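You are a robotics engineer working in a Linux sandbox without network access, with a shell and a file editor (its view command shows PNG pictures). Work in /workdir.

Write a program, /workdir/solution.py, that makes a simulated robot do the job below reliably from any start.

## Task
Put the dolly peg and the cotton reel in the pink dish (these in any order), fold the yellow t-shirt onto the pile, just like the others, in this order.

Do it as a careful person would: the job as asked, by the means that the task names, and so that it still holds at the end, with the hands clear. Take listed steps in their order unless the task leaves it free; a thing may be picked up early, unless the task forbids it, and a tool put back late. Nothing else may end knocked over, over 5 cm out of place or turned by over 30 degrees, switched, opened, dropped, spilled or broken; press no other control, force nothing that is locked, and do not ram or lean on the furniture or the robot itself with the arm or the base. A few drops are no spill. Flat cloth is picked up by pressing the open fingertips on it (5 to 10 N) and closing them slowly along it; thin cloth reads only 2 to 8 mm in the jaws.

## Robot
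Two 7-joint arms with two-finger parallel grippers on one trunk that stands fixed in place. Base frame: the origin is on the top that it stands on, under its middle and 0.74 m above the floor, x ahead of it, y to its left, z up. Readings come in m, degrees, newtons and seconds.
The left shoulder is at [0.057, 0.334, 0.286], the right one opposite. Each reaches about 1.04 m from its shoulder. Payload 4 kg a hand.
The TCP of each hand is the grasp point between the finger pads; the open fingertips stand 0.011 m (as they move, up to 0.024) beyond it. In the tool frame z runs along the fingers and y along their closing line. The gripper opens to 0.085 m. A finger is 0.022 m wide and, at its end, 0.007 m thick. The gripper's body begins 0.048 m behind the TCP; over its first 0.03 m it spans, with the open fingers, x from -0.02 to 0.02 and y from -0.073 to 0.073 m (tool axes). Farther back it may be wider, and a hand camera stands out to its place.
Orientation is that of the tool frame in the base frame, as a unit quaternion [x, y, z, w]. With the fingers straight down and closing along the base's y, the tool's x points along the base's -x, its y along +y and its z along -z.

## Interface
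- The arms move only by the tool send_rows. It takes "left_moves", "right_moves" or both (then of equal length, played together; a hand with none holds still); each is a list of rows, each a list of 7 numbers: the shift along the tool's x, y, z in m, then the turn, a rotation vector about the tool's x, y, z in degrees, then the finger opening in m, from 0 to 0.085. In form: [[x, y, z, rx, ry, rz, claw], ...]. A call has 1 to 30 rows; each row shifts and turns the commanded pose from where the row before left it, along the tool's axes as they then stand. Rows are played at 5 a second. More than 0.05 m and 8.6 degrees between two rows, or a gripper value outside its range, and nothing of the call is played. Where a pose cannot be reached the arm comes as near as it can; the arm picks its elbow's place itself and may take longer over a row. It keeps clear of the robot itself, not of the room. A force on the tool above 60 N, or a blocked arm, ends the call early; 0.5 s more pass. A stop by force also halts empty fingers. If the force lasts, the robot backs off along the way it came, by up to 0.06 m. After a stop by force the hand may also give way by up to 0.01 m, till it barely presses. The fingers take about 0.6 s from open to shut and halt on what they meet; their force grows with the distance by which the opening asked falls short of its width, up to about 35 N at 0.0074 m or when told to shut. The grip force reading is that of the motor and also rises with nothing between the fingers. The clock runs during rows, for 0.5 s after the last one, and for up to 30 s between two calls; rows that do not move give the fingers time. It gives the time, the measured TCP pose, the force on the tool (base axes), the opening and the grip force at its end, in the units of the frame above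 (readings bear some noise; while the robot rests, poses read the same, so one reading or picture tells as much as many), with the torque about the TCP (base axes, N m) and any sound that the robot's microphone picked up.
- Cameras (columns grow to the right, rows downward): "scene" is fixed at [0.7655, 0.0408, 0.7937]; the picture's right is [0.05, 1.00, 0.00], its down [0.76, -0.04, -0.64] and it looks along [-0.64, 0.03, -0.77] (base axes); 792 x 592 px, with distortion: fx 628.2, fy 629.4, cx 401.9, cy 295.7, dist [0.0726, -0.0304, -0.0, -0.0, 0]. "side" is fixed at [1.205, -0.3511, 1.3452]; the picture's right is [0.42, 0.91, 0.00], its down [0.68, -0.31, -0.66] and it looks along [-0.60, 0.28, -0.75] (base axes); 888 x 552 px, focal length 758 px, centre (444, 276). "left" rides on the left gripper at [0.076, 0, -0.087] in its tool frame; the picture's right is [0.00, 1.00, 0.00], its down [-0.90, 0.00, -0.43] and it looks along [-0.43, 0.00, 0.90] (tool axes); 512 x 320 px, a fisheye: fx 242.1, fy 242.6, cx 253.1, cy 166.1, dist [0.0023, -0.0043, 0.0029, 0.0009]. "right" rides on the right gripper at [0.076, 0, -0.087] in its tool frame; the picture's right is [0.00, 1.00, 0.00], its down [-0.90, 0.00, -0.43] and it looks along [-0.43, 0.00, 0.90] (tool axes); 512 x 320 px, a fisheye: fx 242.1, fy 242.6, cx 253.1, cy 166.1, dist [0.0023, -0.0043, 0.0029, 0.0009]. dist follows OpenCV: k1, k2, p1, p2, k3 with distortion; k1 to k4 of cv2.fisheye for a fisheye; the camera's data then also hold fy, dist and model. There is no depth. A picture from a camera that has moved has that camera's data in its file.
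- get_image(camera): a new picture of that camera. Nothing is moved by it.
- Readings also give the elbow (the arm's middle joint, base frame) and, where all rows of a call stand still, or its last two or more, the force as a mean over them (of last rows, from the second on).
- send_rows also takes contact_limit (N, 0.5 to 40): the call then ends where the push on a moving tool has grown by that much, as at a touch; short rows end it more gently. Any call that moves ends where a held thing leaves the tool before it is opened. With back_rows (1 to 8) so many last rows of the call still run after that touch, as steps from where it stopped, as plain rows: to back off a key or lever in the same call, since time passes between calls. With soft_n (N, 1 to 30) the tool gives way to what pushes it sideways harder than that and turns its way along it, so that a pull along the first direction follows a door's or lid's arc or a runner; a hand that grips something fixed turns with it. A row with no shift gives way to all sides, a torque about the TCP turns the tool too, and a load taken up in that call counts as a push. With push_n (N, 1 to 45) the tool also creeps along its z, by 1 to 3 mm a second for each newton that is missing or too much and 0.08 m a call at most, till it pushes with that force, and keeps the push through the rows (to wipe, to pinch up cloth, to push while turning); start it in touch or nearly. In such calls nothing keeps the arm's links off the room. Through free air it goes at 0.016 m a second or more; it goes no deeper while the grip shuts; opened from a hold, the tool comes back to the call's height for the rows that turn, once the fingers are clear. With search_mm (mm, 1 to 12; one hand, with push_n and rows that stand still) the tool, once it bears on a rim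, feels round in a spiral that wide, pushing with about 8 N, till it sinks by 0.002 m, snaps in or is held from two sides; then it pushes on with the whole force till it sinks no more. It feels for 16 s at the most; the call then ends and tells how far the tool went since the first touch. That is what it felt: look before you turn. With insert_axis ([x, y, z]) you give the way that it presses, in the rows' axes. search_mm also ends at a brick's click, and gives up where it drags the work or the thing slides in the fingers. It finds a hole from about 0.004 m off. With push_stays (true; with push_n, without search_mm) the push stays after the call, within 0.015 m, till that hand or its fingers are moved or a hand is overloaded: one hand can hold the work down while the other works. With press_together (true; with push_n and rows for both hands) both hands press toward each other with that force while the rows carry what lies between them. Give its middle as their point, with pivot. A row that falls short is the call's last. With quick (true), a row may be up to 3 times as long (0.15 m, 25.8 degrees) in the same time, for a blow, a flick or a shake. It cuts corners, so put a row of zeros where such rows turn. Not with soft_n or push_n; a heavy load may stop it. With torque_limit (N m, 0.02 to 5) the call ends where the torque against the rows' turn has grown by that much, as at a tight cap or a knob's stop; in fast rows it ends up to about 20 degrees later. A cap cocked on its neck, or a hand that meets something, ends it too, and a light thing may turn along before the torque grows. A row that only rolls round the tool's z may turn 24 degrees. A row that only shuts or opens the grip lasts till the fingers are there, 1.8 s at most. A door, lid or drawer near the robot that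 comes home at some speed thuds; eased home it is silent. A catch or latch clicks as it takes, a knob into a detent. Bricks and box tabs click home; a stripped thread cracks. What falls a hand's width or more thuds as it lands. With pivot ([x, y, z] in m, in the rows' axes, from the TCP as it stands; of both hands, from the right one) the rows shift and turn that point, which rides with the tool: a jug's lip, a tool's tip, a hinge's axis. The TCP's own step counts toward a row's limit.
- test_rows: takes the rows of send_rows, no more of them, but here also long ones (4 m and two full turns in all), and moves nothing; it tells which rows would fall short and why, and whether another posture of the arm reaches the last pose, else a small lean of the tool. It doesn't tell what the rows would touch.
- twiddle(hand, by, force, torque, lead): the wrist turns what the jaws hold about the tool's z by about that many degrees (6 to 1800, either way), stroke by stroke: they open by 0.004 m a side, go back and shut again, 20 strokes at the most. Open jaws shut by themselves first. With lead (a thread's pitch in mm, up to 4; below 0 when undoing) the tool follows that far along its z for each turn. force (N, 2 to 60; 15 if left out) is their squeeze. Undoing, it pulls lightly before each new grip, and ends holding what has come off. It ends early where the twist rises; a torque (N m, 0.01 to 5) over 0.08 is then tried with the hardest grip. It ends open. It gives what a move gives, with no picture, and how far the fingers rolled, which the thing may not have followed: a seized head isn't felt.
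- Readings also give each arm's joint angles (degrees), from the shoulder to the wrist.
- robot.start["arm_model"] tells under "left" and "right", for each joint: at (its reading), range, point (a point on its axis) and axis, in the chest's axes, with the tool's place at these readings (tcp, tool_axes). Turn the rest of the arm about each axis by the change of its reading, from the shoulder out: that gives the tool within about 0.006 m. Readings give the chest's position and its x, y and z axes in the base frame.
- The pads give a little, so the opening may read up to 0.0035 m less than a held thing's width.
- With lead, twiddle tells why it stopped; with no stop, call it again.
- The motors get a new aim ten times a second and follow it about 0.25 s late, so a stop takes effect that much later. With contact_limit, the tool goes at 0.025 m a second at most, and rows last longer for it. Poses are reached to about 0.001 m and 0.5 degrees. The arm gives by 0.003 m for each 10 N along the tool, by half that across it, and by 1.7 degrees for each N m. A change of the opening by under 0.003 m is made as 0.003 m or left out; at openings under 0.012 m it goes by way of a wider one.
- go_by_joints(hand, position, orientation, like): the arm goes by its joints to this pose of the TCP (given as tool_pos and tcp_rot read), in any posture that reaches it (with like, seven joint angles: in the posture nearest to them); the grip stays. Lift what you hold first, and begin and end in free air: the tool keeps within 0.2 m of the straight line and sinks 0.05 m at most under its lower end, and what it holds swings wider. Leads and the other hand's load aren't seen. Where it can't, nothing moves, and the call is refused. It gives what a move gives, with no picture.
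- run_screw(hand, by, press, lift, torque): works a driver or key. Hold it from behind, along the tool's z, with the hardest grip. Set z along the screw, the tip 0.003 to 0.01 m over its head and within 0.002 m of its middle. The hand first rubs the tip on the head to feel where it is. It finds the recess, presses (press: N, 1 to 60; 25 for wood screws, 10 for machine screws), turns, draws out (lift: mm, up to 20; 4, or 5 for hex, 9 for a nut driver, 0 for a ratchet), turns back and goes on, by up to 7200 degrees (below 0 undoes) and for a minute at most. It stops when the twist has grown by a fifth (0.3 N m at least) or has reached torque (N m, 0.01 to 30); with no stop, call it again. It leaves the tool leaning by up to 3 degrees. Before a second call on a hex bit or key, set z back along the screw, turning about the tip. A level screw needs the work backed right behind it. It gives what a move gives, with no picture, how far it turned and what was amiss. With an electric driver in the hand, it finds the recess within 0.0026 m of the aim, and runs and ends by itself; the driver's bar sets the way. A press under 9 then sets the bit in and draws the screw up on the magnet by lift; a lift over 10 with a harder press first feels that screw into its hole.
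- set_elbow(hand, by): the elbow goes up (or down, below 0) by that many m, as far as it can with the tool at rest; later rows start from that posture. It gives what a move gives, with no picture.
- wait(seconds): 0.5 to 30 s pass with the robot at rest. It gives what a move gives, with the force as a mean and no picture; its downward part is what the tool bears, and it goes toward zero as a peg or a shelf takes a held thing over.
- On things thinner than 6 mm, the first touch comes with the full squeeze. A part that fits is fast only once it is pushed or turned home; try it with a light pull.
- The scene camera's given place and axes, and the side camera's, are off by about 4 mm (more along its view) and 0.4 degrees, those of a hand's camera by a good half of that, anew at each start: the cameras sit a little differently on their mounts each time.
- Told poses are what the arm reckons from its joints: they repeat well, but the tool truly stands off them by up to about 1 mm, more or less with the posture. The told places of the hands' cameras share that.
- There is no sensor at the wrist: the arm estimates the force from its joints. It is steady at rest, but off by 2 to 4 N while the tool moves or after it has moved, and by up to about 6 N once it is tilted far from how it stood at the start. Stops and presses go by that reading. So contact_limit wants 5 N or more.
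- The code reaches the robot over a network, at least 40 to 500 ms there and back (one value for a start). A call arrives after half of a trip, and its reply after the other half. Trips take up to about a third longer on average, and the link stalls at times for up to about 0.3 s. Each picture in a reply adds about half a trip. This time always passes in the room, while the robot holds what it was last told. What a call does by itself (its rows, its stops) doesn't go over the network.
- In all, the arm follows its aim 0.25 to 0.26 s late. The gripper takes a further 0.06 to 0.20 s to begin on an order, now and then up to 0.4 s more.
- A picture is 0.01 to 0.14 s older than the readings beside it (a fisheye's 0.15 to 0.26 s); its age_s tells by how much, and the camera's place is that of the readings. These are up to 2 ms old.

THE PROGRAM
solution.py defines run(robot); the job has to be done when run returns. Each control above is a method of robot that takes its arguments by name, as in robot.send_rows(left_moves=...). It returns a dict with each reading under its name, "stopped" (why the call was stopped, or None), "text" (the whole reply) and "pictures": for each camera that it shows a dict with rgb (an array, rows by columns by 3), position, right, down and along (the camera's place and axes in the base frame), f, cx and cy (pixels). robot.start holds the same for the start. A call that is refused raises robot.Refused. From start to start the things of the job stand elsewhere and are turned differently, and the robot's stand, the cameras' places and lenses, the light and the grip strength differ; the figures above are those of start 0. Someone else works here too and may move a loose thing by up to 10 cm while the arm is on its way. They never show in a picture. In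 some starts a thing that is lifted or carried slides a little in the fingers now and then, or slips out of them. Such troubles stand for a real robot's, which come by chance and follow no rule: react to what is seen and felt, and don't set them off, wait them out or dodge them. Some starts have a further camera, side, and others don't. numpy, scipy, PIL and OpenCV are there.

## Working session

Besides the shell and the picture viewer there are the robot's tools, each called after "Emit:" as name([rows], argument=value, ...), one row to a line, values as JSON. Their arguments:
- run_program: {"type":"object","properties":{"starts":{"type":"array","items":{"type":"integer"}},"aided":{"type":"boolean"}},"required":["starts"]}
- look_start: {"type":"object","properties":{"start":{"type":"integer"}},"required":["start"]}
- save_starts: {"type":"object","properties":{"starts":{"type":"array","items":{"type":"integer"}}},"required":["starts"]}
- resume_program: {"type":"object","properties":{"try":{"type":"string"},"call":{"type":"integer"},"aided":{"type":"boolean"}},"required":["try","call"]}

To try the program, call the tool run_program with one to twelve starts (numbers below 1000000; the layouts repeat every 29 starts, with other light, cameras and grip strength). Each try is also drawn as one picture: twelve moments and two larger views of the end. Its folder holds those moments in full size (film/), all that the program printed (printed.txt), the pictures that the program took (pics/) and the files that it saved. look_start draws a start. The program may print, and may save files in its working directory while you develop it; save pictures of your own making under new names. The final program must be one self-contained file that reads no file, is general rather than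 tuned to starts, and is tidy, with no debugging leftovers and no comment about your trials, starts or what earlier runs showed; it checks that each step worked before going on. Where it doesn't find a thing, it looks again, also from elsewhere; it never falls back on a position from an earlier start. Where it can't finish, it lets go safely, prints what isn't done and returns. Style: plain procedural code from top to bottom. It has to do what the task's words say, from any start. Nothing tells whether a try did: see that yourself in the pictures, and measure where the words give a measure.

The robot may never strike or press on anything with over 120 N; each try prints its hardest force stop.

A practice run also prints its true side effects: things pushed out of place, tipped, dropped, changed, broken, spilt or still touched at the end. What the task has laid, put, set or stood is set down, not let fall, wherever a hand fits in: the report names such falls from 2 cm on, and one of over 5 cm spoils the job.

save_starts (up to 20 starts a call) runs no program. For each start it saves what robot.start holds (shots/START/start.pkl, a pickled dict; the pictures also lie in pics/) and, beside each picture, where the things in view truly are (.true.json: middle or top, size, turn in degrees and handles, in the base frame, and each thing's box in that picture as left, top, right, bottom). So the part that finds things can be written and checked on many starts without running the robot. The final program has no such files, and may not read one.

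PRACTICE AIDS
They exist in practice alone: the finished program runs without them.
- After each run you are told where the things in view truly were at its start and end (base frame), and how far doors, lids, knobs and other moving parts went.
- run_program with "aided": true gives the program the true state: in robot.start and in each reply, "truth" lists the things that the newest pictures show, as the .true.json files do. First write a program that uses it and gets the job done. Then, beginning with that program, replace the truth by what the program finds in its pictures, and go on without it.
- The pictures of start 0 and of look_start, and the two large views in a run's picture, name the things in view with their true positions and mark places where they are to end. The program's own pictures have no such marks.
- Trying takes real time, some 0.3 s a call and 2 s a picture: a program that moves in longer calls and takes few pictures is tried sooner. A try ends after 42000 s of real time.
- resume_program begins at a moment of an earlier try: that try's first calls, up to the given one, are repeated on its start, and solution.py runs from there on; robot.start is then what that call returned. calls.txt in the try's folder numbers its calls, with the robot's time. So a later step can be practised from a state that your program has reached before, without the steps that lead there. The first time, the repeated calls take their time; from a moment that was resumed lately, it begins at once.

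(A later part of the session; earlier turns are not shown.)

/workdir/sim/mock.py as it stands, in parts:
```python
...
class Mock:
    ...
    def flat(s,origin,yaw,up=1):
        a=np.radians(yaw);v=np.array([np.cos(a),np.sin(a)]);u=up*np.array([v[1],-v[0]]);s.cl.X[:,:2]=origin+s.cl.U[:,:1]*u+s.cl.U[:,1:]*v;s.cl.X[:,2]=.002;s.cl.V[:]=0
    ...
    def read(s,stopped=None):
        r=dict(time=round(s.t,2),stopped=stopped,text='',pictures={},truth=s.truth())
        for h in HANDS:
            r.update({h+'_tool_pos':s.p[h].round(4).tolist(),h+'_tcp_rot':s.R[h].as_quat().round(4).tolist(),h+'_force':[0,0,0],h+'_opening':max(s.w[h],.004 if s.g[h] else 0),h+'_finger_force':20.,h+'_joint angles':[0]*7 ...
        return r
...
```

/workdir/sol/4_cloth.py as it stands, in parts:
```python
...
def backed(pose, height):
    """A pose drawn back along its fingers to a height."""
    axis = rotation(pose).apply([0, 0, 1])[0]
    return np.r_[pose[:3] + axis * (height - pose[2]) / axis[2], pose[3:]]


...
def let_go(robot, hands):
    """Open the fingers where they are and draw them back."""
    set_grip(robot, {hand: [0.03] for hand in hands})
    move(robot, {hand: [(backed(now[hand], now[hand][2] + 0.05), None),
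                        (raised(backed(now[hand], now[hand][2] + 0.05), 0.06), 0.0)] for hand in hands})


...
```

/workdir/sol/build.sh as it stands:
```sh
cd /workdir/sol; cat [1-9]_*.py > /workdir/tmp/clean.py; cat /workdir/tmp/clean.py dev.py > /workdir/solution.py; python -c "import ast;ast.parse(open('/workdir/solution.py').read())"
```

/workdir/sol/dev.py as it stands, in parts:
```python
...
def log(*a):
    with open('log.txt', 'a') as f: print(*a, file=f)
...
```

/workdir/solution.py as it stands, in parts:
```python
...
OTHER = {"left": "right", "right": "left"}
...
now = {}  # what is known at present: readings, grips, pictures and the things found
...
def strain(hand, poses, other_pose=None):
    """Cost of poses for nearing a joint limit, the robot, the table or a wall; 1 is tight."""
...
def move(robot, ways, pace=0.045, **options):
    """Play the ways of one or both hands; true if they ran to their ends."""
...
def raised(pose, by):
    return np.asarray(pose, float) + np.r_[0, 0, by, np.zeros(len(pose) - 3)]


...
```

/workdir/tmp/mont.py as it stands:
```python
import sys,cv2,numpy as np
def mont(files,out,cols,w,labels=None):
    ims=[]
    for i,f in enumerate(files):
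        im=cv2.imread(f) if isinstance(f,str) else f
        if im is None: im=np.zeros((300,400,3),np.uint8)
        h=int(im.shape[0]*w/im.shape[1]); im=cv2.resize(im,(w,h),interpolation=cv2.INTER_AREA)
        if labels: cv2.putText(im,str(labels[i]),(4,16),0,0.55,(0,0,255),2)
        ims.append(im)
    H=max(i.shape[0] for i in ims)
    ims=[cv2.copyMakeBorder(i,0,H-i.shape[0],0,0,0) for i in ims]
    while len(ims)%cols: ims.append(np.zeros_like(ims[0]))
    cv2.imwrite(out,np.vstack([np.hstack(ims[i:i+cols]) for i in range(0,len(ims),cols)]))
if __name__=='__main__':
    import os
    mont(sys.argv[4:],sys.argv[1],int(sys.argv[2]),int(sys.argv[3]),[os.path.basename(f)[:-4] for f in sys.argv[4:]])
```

View /workdir/tmp/mock/x_start13/film.png

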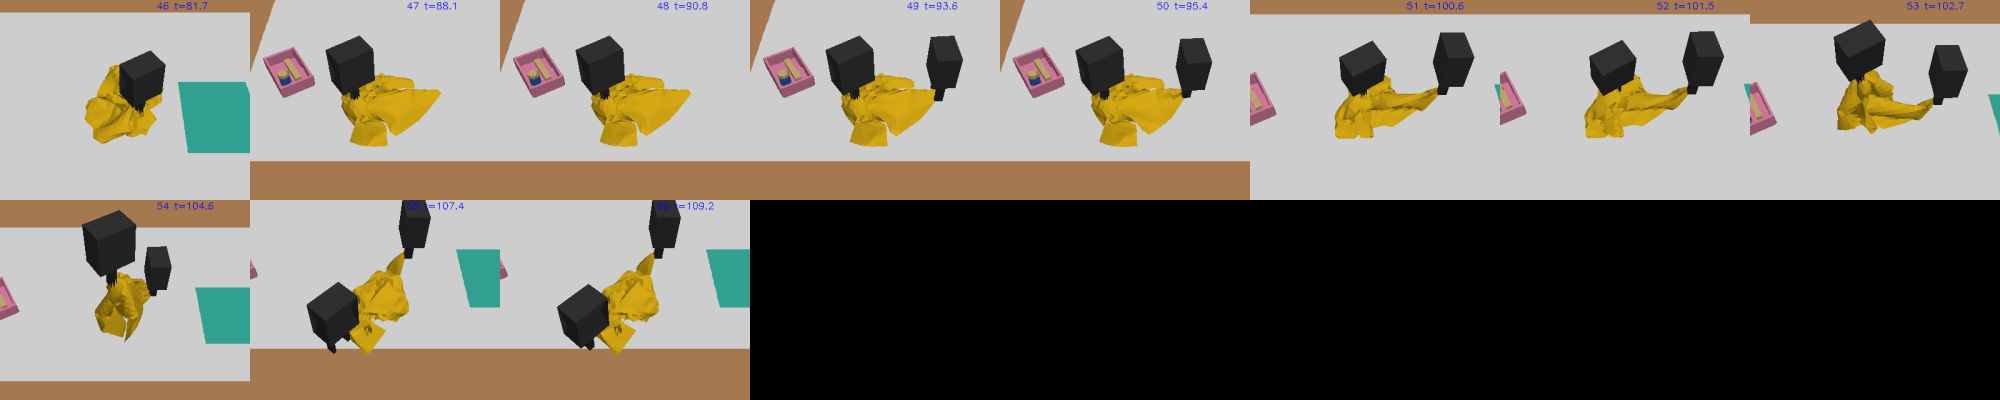

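```bash
cd /workdir; python - <<'E'
p='/workdir/sol/4_cloth.py';s=open(p).read()
s=s.replace('''    move(robot, {hand: [(backed(now[hand], now[hand][2] + 0.05), None),
                        (raised(backed(now[hand], now[hand][2] + 0.05), 0.06), 0.0)] for hand in hands})''','''    clear = {hand: backed(now[hand], now[hand][2] + 0.04) for hand in hands}
    move(robot, {hand: [(pose, None), (raised(pose, 0.07), None)] for hand, pose in clear.items()})''')
open(p,'w').write(s)
p='/workdir/sol/dev.py';s=open(p).read()
s+='''
_plan = plan
def plan(ways):
    tr = _plan(ways); n = len(next(iter(tr.values())))
    for h in tr:
        c = [strain(h, tr[h][k, :6], tr[OTHER[h]][k, :6] if OTHER[h] in tr else None)[0] for k in range(n)]
        if max(c) > 0.8: log('   STRAIN', h, np.round(max(c), 2), int(np.argmax(c)), '/', n, tr[h][np.argmax(c), :6])
    return tr
'''
open(p,'w').write(s)
E
cat > sim/go2.py <<'E'
import sys,os
from mock import *
from mont import mont
n=int(sys.argv[1])
d=f'/workdir/tmp/mock/x_start{n}';os.makedirs(d,exist_ok=True);os.chdir(d);os.system('rm -f *')
G={};exec(compile(open('/workdir/solution.py').read(),'/workdir/solution.py','exec'),G)
m=Mock(n);now=G['now']
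def draw_out(robot,first,second):
    far=-G['SIDE'][first];x,y=now['work'];fr=(np.array([x,y-far*.21]),far*np.pi/2)
    m.flat(fr[0],np.degrees(fr[1]));m.awake=m.t
    sp=[np.r_[G['place'](fr,g*[far,1]),.008] for g in(G['SLEEVE_GRIP'],G['HEM_GRIP'])]
    _,t,_=G['plan_pair'](sp,[fr[1]]*2,sp,orders=[(first,second)])
    return G['pinch'](robot,t)
def find_sleeve(*a): return True
if len(sys.argv)<3: G['draw_out']=draw_out;G['find_sleeve']=find_sleeve
G['put_in_dish']=lambda r,n:G['find_dish'](r)
t=time.time();G['run'](m);print('sim %.0f real %.0f calls %d'%(m.t,time.time()-t,m.calls))
if m.film: mont(m.film[-40:],'film.png',8,250)
E
sh sol/build.sh; cd sim; for n in 0 2; do python go2.py $n & done; wait; for n in 0 2; do grep -E "STEP|SHOW|pair|Trace|Error|STRAIN" ../tmp/mock/x_start$n/log.txt | sed 's/{.centre.*//; s/array//g' | cut -c1-420; done
```

```text
reel True peg True    put pink dish [ 0.125 -0.826  0.019]
room True [ 0.13 -0.83]   !! overstretch 0.339 of 0.303
  !! overstretch 0.341 of 0.303
  !! overstretch 0.343 of 0.303
  !! overstretch 0.346 of 0.303
  !! overstretch 0.349 of 0.303
  !! overstretch 0.349 of 0.303
  !! overstretch 0.349 of 0.303
  !! overstretch 0.349 of 0.303
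  !! overstretch 0.349 of 0.303
  !! overstretch 0.349 of 0.303
  !! overstretch 0.349 of 0.303
  !! overstretch 0.349 of 0.303
  !! overstretch 0.349 of 0.303
  !! overstretch 0.349 of 0.303
  !! overstretch 0.349 of 0.303
  !! overstretch 0.349 of 0.303
  !! overstretch 0.350 of 0.303
  !! overstretch 0.351 of 0.303
  !! overstretch 0.353 of 0.303
  !! overstretch 0.354 of 0.303
  !! overstretch 0.355 of 0.303
  !! overstretch 0.357 of 0.303
  !! overstretch 0.358 of 0.303
  !! overstretch 0.360 of 0.303
  !! overstretch 0.361 of 0.303
  !! overstretch 0.363 of 0.303
  !! overstretch 0.365 of 0.303
  !! overstretch 0.361 of 0.303
  !! overstretch 0.353 of 0.303
  !! overstretch 0.350 of 0.303
  !! overstretch 0.348 of 0.303
  !! overstretch 0.347 of 0.303
  !! overstretch 0.347 of 0.303
  !! overstretch 0.348 of 0.303
  !! overstretch 0.349 of 0.303
  !! overstretch 0.352 of 0.303
  !! overstretch 0.355 of 0.303
  !! overstretch 0.076 of 0.040
  !! overstretch 0.076 of 0.040
  !! overstretch 0.076 of 0.040
  !! overstretch 0.076 of 0.040
  !! overstretch 0.075 of 0.040
  !! overstretch 0.075 of 0.040
  !! overstretch 0.075 of 0.040
  !! overstretch 0.075 of 0.040
  !! overstretch 0.075 of 0.040
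  !! overstretch 0.075 of 0.040
  !! overstretch 0.075 of 0.040
  !! overstretch 0.075 of 0.040
  !! overstretch 0.075 of 0.040
  !! overstretch 0.075 of 0.040
  !! overstretch 0.075 of 0.040
  !! overstretch 0.075 of 0.040
  !! overstretch 0.075 of 0.040
  !! overstretch 0.119 of 0.084
  !! overstretch 0.119 of 0.084
  !! overstretch 0.119 of 0.084
  !! overstretch 0.119 of 0.084
  !! overstretch 0.120 of 0.084
  !! overstretch 0.120 of 0.084
  !! overstretch 0.120 of 0.084
  !! overstretch 0.121 of 0.084
sim 114 real 16 calls 43
reel True peg True    put pink dish [ 0.225 -0.375  0.019]
room True [ 0.22 -0.38]   !! overstretch 0.339 of 0.303
  !! overstretch 0.341 of 0.303
  !! overstretch 0.343 of 0.303
  !! overstretch 0.346 of 0.303
  !! overstretch 0.349 of 0.303
  !! overstretch 0.349 of 0.303
  !! overstretch 0.349 of 0.303
  !! overstretch 0.349 of 0.303
  !! overstretch 0.349 of 0.303
  !! overstretch 0.349 of 0.303
  !! overstretch 0.349 of 0.303
  !! overstretch 0.349 of 0.303
  !! overstretch 0.349 of 0.303
  !! overstretch 0.349 of 0.303
  !! overstretch 0.349 of 0.303
  !! overstretch 0.349 of 0.303
  !! overstretch 0.350 of 0.303
  !! overstretch 0.351 of 0.303
  !! overstretch 0.353 of 0.303
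  !! overstretch 0.354 of 0.303
  !! overstretch 0.355 of 0.303
  !! overstretch 0.357 of 0.303
  !! overstretch 0.358 of 0.303
  !! overstretch 0.360 of 0.303
  !! overstretch 0.361 of 0.303
  !! overstretch 0.363 of 0.303
  !! overstretch 0.364 of 0.303
  !! overstretch 0.360 of 0.303
  !! overstretch 0.353 of 0.303
  !! overstretch 0.350 of 0.303
  !! overstretch 0.348 of 0.303
  !! overstretch 0.347 of 0.303
  !! overstretch 0.347 of 0.303
  !! overstretch 0.348 of 0.303
  !! overstretch 0.349 of 0.303
  !! overstretch 0.352 of 0.303
  !! overstretch 0.355 of 0.303
  !! overstretch 0.074 of 0.030
  !! overstretch 0.074 of 0.030
  !! overstretch 0.074 of 0.030
  !! overstretch 0.074 of 0.030
  !! overstretch 0.074 of 0.030
  !! overstretch 0.073 of 0.030
  !! overstretch 0.073 of 0.030
  !! overstretch 0.073 of 0.030
  !! overstretch 0.073 of 0.030
  !! overstretch 0.073 of 0.030
  !! overstretch 0.073 of 0.030
  !! overstretch 0.073 of 0.030
  !! overstretch 0.073 of 0.030
  !! overstretch 0.073 of 0.030
  !! overstretch 0.073 of 0.030
  !! overstretch 0.073 of 0.030
  !! overstretch 0.073 of 0.030
  !! overstretch 0.073 of 0.030
  !! overstretch 0.072 of 0.030
  !! overstretch 0.072 of 0.030
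  !! overstretch 0.072 of 0.030
  !! overstretch 0.072 of 0.030
  !! overstretch 0.072 of 0.030
  !! overstretch 0.072 of 0.030
  !! overstretch 0.072 of 0.030
  !! overstretch 0.072 of 0.030
  !! overstretch 0.127 of 0.088
  !! overstretch 0.127 of 0.088
  !! overstretch 0.127 of 0.088
  !! overstretch 0.127 of 0.088
  !! overstretch 0.127 of 0.088
  !! overstretch 0.127 of 0.088
  !! overstretch 0.127 of 0.088
  !! overstretch 0.127 of 0.088
  !! overstretch 0.127 of 0.088
  !! overstretch 0.127 of 0.088
  !! overstretch 0.125 of 0.088
  !! overstretch 0.124 of 0.088
  !! overstretch 0.124 of 0.088
  !! overstretch 0.124 of 0.088
  !! overstretch 0.126 of 0.088
  !! overstretch 0.125 of 0.088
  !! overstretch 0.124 of 0.088
  !! overstretch 0.124 of 0.088
  !! overstretch 0.125 of 0.088
  !! overstretch 0.126 of 0.088
  !! overstretch 0.124 of 0.088
  !! overstretch 0.124 of 0.088
  !! overstretch 0.124 of 0.088
  !! overstretch 0.126 of 0.088
  !! overstretch 0.125 of 0.088
  !! overstretch 0.124 of 0.088
  !! overstretch 0.124 of 0.088
  !! overstretch 0.125 of 0.088
  !! overstretch 0.127 of 0.088
  !! overstretch 0.126 of 0.088
  !! overstretch 0.126 of 0.088
  !! overstretch 0.126 of 0.088
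  !! overstretch 0.126 of 0.088
  !! overstretch 0.126 of 0.088
  !! overstretch 0.126 of 0.088
  !! overstretch 0.126 of 0.088
  !! overstretch 0.126 of 0.088
  !! overstretch 0.126 of 0.088
  !! overstretch 0.126 of 0.088
  !! overstretch 0.126 of 0.088
sim 109 real 20 calls 44
pair [np.float64(0.06), np.float64(0.06), np.float64(0.16), np.float64(0.16)] ('right', 'left') {'right': ([ 0.493, -0.127,  0.008,  1.571,  0.   ,  0.   ]), 'left': ([ 0.392,  0.194,  0.008, -1.571,  0.   , -0.   ])} {'right': ([ 0.493, -0.127,  0.008,  1.571,  0.   ,  0.   ]), 'left': ([ 0.392,  0.194,  0.008, -1.571,  0.   ,  0.   ])}
STEP draw_out True
STEP find_sleeve True
SHOW hang 
STEP lay_flat True
SHOW laid 
STEP peek True
STEP fold_near_side True
SHOW one 0.88 
pair [np.float64(0.07), np.float64(0.07), np.float64(0.18), np.float64(0.18)] ('right', 'left') {'right': ([ 0.473, -0.11 ,  0.008,  1.571,  0.   ,  0.   ]), 'left': ([ 0.365,  0.207,  0.008, -1.571,  0.   , -0.   ])} {'right': ([ 0.247, -0.117,  0.018,  1.571,  0.   ,  0.   ]), 'left': ([ 0.348,  0.204,  0.018, -1.571,  0.   ,  0.   ])}
STEP fold_far_side True
SHOW strip 0.177 0.425 
pair [np.float64(1.99), np.float64(1.96), np.float64(3.7), np.float64(3.79), np.float64(1.72), np.float64(1.95), np.float64(3.33), np.float64(3.67)] ('right', 'left') {'right': ([0.286, 0.216, 0.012, 1.561, 0.009, 0.908]), 'left': ([ 0.358,  0.214,  0.012, -1.581, -0.005, -0.558])} {'right': ([ 0.259, -0.168,  0.025,  1.561,  0.524, -0.524]), 'left': ([ 0.331, -0.169,  0.025, -1.581, -0.524,  0.131])}
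   STRAIN right 2.73 5 / 10 [0.272 0.018 0.175 1.561 0.266 0.192]
   STRAIN left 2.73 5 / 10 [ 0.345  0.025  0.175 -1.581 -0.265 -0.214]
   STRAIN left 3.68 2 / 3 [ 0.354 -0.174  0.135 -1.58  -0.524  0.131]
   STRAIN right 0.91 1 / 3 [ 0.233 -0.142  0.065  1.561  0.524 -0.524]
STEP fold_in_half True
   STRAIN right 0.91 0 / 8 [ 0.233 -0.142  0.135  1.561  0.524 -0.524]
   STRAIN left 3.67 0 / 8 [ 0.354 -0.174  0.135 -1.58  -0.524  0.131]
SHOW packet 0.170 0.204 
pair [np.float64(7.52), np.float64(24.43), np.float64(1.1), np.float64(18.39), np.float64(12.98), np.float64(9.01), np.float64(35.99), np.float64(37.03)] ('left', 'right') {'left': ([ 0.248, -0.173,  0.02 ,  1.701,  0.099, -0.761]), 'right': ([ 0.373, -0.163,  0.02 ,  1.701, -0.045,  0.346])} {'left': ([ 0.32 ,  0.599,  0.062, -0.052,  0.   , -0.131]), 'right': ([ 0.32 ,  0.473,  0.062, -0.052,  0.   ,  0.524])}
   STRAIN left 0.96 7 / 9 [ 0.24  -0.115  0.08   1.701  0.099 -0.761]
   STRAIN left 1.47 0 / 18 [ 0.247 -0.165  0.002  1.701  0.099 -0.761]
SHOW over 
STEP put_on_pile True
SHOW end 
pair [np.float64(0.05), np.float64(0.1), np.float64(0.23), np.float64(0.28)] ('right', 'left') {'right': ([ 0.493, -0.528,  0.008, -1.571,  0.   , -0.   ]), 'left': ([ 0.392, -0.207,  0.008, -1.571,  0.   , -0.   ])} {'right': ([ 0.493, -0.528,  0.008, -1.571,  0.   ,  0.   ]), 'left': ([ 0.392, -0.207,  0.008, -1.571,  0.   ,  0.   ])}
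STEP draw_out True
STEP find_sleeve True
SHOW hang 
STEP lay_flat True
SHOW laid 
STEP peek True
STEP fold_near_side True
SHOW one 0.87 
pair [np.float64(0.09), np.float64(0.17), np.float64(0.13), np.float64(0.2)] ('right', 'left') {'right': ([ 0.474, -0.512,  0.008, -1.571,  0.   , -0.   ]), 'left': ([ 0.364, -0.196,  0.008, -1.571,  0.   , -0.   ])} {'right': ([ 0.249, -0.516,  0.018, -1.571, -0.131,  0.   ]), 'left': ([ 0.35 , -0.195,  0.018, -1.571,  0.   ,  0.   ])}
STEP fold_far_side True
SHOW strip 0.172 0.427 
pair [np.float64(1.97), np.float64(1.94), np.float64(2.77), np.float64(2.57), np.float64(4.07), np.float64(5.38), np.float64(6.11), np.float64(7.21)] ('left', 'right') {'left': ([ 0.282, -0.183,  0.012, -1.576, -0.004, -0.838]), 'right': ([ 0.356, -0.185,  0.012, -1.576,  0.002,  0.489])} {'left': ([ 0.26 , -0.567,  0.025, -1.576,  0.131, -1.047]), 'right': ([ 0.334, -0.568,  0.025, -1.576, -0.262,  0.262])}
STEP fold_in_half True
SHOW packet 0.162 0.239 
pair [np.float64(4.32), np.float64(3.99), np.float64(6.84), np.float64(6.51), np.float64(8.2), np.float64(9.91), np.float64(4.9), np.float64(6.66)] ('left', 'right') {'left': ([ 0.262, -0.637,  0.02 , -1.506,  0.059, -0.906]), 'right': ([ 0.378, -0.604,  0.02 ,  1.636, -0.045,  0.697])} {'left': ([ 0.334,  0.099,  0.062, -2.539, -0.131, -0.654]), 'right': ([ 0.38 , -0.013,  0.062,  0.602,  0.   ,  0.   ])}
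   STRAIN left 0.98 13 / 14 [ 0.261 -0.625  0.03  -1.506  0.059 -0.906]
   STRAIN left 1.28 0 / 14 [ 0.261 -0.625  0.002 -1.506  0.059 -0.905]
SHOW over 
STEP put_on_pile True
SHOW end 
```

View /workdir/tmp/mock/x_start0/film.png

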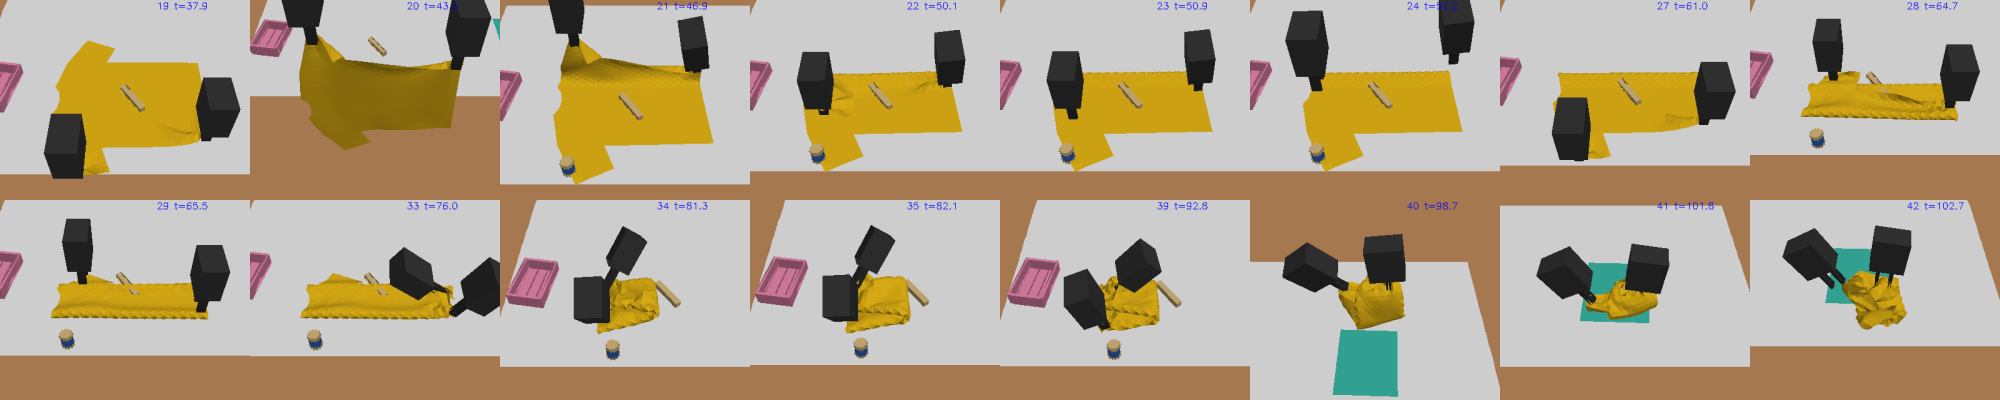

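```bash
cd /workdir/sol; wc -l *.py; cat 1_motion.py
```

```text
  245 1_motion.py
  160 2_sight.py
  337 3_things.py
  302 4_cloth.py
   37 9_run.py
   76 dev.py
    1 variants.py
 1158 total
"""Put the dolly peg and the cotton reel in the dish, then fold the t-shirt onto the pile.

A hand's pose is [x, y, z, heading, lean x, lean y]: the place of the shut fingertips, the
direction of the hand's camera (the jaws close across it) and how the fingers lean from
straight down, in radians. A flat thing's frame is (origin, angle of its second axis).
"""
import cv2
import numpy as np
from scipy.spatial.transform import Rotation

HANDS = ("left", "right")
OTHER = {"left": "right", "right": "left"}
SIDE = {"left": 1.0, "right": -1.0}
SHOULDER = {"left": np.array([0.06, 0.334, 0.286]), "right": np.array([0.06, -0.334, 0.286])}
TRUNK = np.array([-0.03, 0.0])
UPPER_ARM, FOREARM, HAND, TIP = 0.4208, 0.3143, 0.334, 0.024

# Balls that stand for a hand: place in the tool frame from the fingertips, and radius.
HAND_BALLS = np.array([
    [0, 0, -0.02, 0.02], [0, 0.035, -0.08, 0.03], [0, -0.035, -0.08, 0.03],
    [0, 0, -0.14, 0.045], [0, 0, -0.2, 0.045], [0, 0, -0.27, 0.048], [0, 0, -HAND, 0.052],
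    [0.076, 0, -0.115, 0.022], [0.055, 0.02, -0.2, 0.033], [0.055, -0.02, -0.2, 0.033]])
RADII = np.r_[HAND_BALLS[:, 3], [0.046] * 4, [0.056], [0.046] * 4, [0.056], [0.047] * 4]
PITCHES = np.radians(np.arange(-52, 53, 4))

now = {}  # what is known at present: readings, grips, pictures and the things found


# ---------------------------------------------------------------- geometry

def unit(angle):
    return np.array([np.cos(angle), np.sin(angle)])


def bearing(vector):
    return np.arctan2(vector[1], vector[0])


def wrap(angle, period=2 * np.pi):
    return (angle + period / 2) % period - period / 2


def place(frame, points):
    """Base coordinates of points given across and along a flat thing."""
    origin, angle = frame
    return origin + np.asarray(points) @ np.array([unit(angle - np.pi / 2), unit(angle)])


def local(frame, points):
    origin, angle = frame
    return (np.asarray(points) - origin) @ np.array([unit(angle - np.pi / 2), unit(angle)]).T


def rectangle(size):
    return np.array([[1, 1], [1, -1], [-1, -1], [-1, 1]]) * np.array(size) / 2


def gap_to(frame, size, points):
    """How far points lie outside a rectangle (below zero inside it)."""
    out = np.abs(local(frame, points)) - np.array(size) / 2
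    return np.linalg.norm(np.maximum(out, 0), axis=-1) + np.minimum(out.max(axis=-1), 0)


# ---------------------------------------------------------------- the arms

def rotation(poses):
    poses = np.atleast_2d(poses)
    zero = np.zeros(len(poses))
    lean = Rotation.from_rotvec(np.c_[poses[:, 5], -poses[:, 4], zero])
    return lean * Rotation.from_quat(np.c_[np.cos(poses[:, 3] / 2), np.sin(poses[:, 3] / 2), zero, zero])


def note(reply):
    """Keep the readings of a reply, with each hand's pose in this program's terms."""
    now["reply"] = reply
    for hand in HANDS:
        turn = Rotation.from_quat(reply[hand + "_tcp_rot"])
        axis = turn.apply([0, 0, 1])
        tip = np.array(reply[hand + "_tool_pos"]) + TIP * axis
        lean = np.arccos(np.clip(-axis[2], -1, 1)) * unit(bearing(axis))
        camera = (Rotation.from_rotvec([-lean[1], lean[0], 0]) * turn).apply([1, 0, 0])
        outward = bearing(tip - HAND * axis - SHOULDER[hand])
        now[hand] = np.r_[tip, outward + wrap(bearing(camera) - outward), lean]
    return reply


def skeleton(hand, poses):
    """Centres of the balls that stand for an arm with its elbow up, for each pose."""
    poses = np.atleast_2d(poses)
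    axes = rotation(poses).as_matrix()
    balls = poses[:, None, :3] + np.einsum("nij,kj->nki", axes, HAND_BALLS[:, :3])
    shoulder, wrist = SHOULDER[hand], balls[:, 6]
    span = wrist - shoulder
    flat, far = np.linalg.norm(span[:, :2], axis=1) + 1e-9, np.linalg.norm(span, axis=1)
    opening = (UPPER_ARM ** 2 + far ** 2 - FOREARM ** 2) / (2 * UPPER_ARM * far)
    rise = np.arctan2(span[:, 2], flat) + np.arccos(np.clip(opening, -1, 1))
    elbow = shoulder + UPPER_ARM * np.c_[span[:, :2] * (np.cos(rise) / flat)[:, None], np.sin(rise)]
    share = np.arange(1, 6)[None, :, None] / 5
    column = shoulder * np.c_[np.ones((4, 2)), [0.75, 0.5, 0.25, 0.05]]
    return np.concatenate([balls, wrist[:, None] + (elbow - wrist)[:, None] * share,
                           elbow[:, None] + (shoulder - elbow)[:, None] * share,
                           np.broadcast_to(column, (len(poses), 4, 3))], axis=1)


def strain(hand, poses, other_pose=None):
    """Cost of poses for nearing a joint limit, the robot, the table or a wall; 1 is tight."""
    poses = np.atleast_2d(poses)
    balls = skeleton(hand, poses)
    wrist, elbow = balls[:, 6], balls[:, 14]
    span = wrist - SHOULDER[hand]
    far = np.linalg.norm(span, axis=1)
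    bend = np.arccos(np.clip(np.sum((wrist - elbow) * (poses[:, :3] - wrist), axis=1) / FOREARM / HAND, -1, 1))
    roll = poses[:, 3] - np.arctan2(span[:, 1], span[:, 0])
    excess = [(far - 0.70) / 0.022, (0.29 - far) / 0.025, (bend - 1.85) / 0.15, (0.3 - bend) / 0.3,
              (0.16 - np.linalg.norm(span[:, :2], axis=1)) / 0.06, (np.abs(roll) - 2.5) / 0.4]
    cost = sum(np.maximum(term, 0) ** 2 for term in excess)

    def crowding(gaps, wanted):
        return np.maximum(1 - gaps.reshape(len(poses), -1).min(axis=1) / wanted, 0) ** 2

    def between(mine, fixed, radii):
        squares = (mine ** 2).sum(-1)[..., None] + (fixed ** 2).sum(-1) - 2 * mine @ fixed.T
        return np.sqrt(np.maximum(squares, 0)) - RADII[:mine.shape[1], None] - radii

    moving, radii = balls[:, :19], RADII[:19]
    others = skeleton(OTHER[hand], now[OTHER[hand]] if other_pose is None else other_pose)[0]
    cost += 3 * crowding(between(moving, others, RADII), 0.05)
    cost += 3 * crowding(between(balls[:, :10], balls[0, 19:], RADII[19:]), 0.035)
    cost += 3 * crowding(np.linalg.norm(moving[..., :2] - TRUNK, axis=2) - radii - 0.035, 0.04)
    cost += 3 * crowding(moving[:, 1:, 2] - radii[1:], 0.025)
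    low, high = now["room"]
    inside = np.minimum(moving[..., :2] - low, high - moving[..., :2]).min(axis=2)
    return cost + 3 * crowding(inside - radii, 0.03)


def easiest(hand, poses, other_pose=None, extra=0.0):
    """The least strained of some poses, upright ones first, and its cost."""
    poses = np.asarray(poses)
    cost = strain(hand, poses, other_pose) + 0.6 * (poses[:, 4:] ** 2).sum(axis=1) + extra
    return poses[np.argmin(cost)].copy(), cost.min()


def level_poses(point, headings, pitches=PITCHES):
    """Poses at a point that keep both fingertips equally high, either way round."""
    return np.array([[*point, heading, *(pitch * unit(heading))]
                     for given in headings for heading in wrap(given, np.pi) + np.pi * np.array([-1, 0, 1])
                     for pitch in pitches])


def relax(hand, pose, before, other_pose):
    """The pose with the lean, not far from the one before, that eases the arm most."""
    steps = np.radians([-27, -19, -12, -7, -3, 0, 3, 7, 12, 19, 27])
    change = np.stack(np.meshgrid(steps, steps), axis=-1).reshape(-1, 2)
    poses = np.c_[np.tile(pose[:4], (len(change), 1)), before[4:6] + change]
    return easiest(hand, poses, other_pose, 0.6 * (change ** 2).sum(axis=1))[0]


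def plan(ways):
    """Poses and openings, close together, along the hands' ways.

    A way is a list of (target, opening). A target is [x, y, z], with a heading, or with a
    heading and a lean; None keeps the pose or the opening.
    """
    last = {hand: np.r_[now[hand], now["grip"][hand]] for hand in HANDS}
    track = [dict(last)]
    for leg in zip(*ways.values()):
        begin, goal, given = dict(last), {}, {}
        for hand, (target, opening) in zip(ways, leg):
            target = last[hand][:6] if target is None else np.asarray(target, float)
            goal[hand] = np.r_[target, last[hand][len(target):6], last[hand][6] if opening is None else opening]
            given[hand] = len(target) == 6
        parts = max(max(np.linalg.norm(goal[hand][:3] - begin[hand][:3]) / 0.08,
                        abs(goal[hand][3] - begin[hand][3]) / 0.5, 1) for hand in ways)
        for share in np.linspace(0, 1, int(np.ceil(parts)) + 1)[1:]:
            ahead = {hand: begin[hand] + share * (goal[hand] - begin[hand]) for hand in ways}
            for hand in ways:
                pose = ahead[hand][:6]
                if not given[hand]:
                    pose = relax(hand, pose, last[hand], last[OTHER[hand]][:6])
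                elif share < 1 and strain(hand, pose, last[OTHER[hand]][:6])[0] > 0.6:
                    pose = relax(hand, pose, pose, last[OTHER[hand]][:6])
                last[hand] = np.r_[pose, goal[hand][6]]
            track.append(dict(last))
    return {hand: np.array([step[hand] for step in track]) for hand in ways}


def move(robot, ways, pace=0.045, **options):
    """Play the ways of one or both hands; true if they ran to their ends."""
    tracks = plan(ways)
    rows_needed = 0
    for track in tracks.values():
        turns = rotation(track)
        tcp = track[:, :3] - TIP * turns.apply([0, 0, 1])
        rows_needed = np.maximum(rows_needed, np.maximum(
            np.linalg.norm(np.diff(tcp, axis=0), axis=1) / pace, (turns[:-1].inv() * turns[1:]).magnitude() / 0.135))
    clock = np.r_[0, np.cumsum(rows_needed + 1e-3)]
    ticks = np.linspace(0, clock[-1], int(np.ceil(clock[-1])) + 1)
    rows = {}
    for hand, track in tracks.items():
        poses = np.array([np.interp(ticks, clock, column) for column in track[:, :6].T]).T
        openings = track[np.minimum(np.searchsorted(clock, ticks[1:]), len(track) - 1), 6]
        turns = rotation(poses)
        shifts = turns[:-1].inv().apply(np.diff(poses[:, :3] - TIP * turns.apply([0, 0, 1]), axis=0))
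        rows[hand] = np.c_[shifts, np.degrees((turns[:-1].inv() * turns[1:]).as_rotvec()), openings]
    for first in range(0, len(ticks) - 1, 30):
        part = {hand + "_moves": rows[hand][first:first + 30].tolist() for hand in ways}
        reply = note(robot.send_rows(**part, **options))
        for hand in ways:
            now["grip"][hand] = part[hand + "_moves"][-1][6]
        if reply["stopped"]:
            return False
    return all(np.linalg.norm(now[hand][:3] - tracks[hand][-1, :3]) < 0.012 for hand in ways)


def set_grip(robot, openings, **options):
    """Stand still and take each hand through its list of openings."""
    rows = {hand + "_moves": [[0, 0, 0, 0, 0, 0, float(width)] for width in widths]
            for hand, widths in openings.items()}
    for hand, widths in openings.items():
        now["grip"][hand] = widths[-1]
    return not note(robot.send_rows(**rows, **options))["stopped"]


def width_in(hand):
    return now["reply"][hand + "_opening"]


def raised(pose, by):
    return np.asarray(pose, float) + np.r_[0, 0, by, np.zeros(len(pose) - 3)]


def at_height(pose, height):
    return raised(pose, height - pose[2])


def rest_pose(hand):
    return np.array([0.38, SIDE[hand] * 0.26, 0.36, 0.0, 0.0, 0.0])


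def stand_up(robot, hand):
    """Bring a free hand to its rest pose, with the elbow up and the camera outward."""
    pose = rest_pose(hand)
    note(robot.go_by_joints(hand=hand, position=raised(pose, TIP)[:3].tolist(),
                            orientation=rotation(pose).as_quat()[0].tolist(),
                            like=[SIDE[hand] * 13, 0, 0, 95, 0, 85, -SIDE[hand] * 13]))
```

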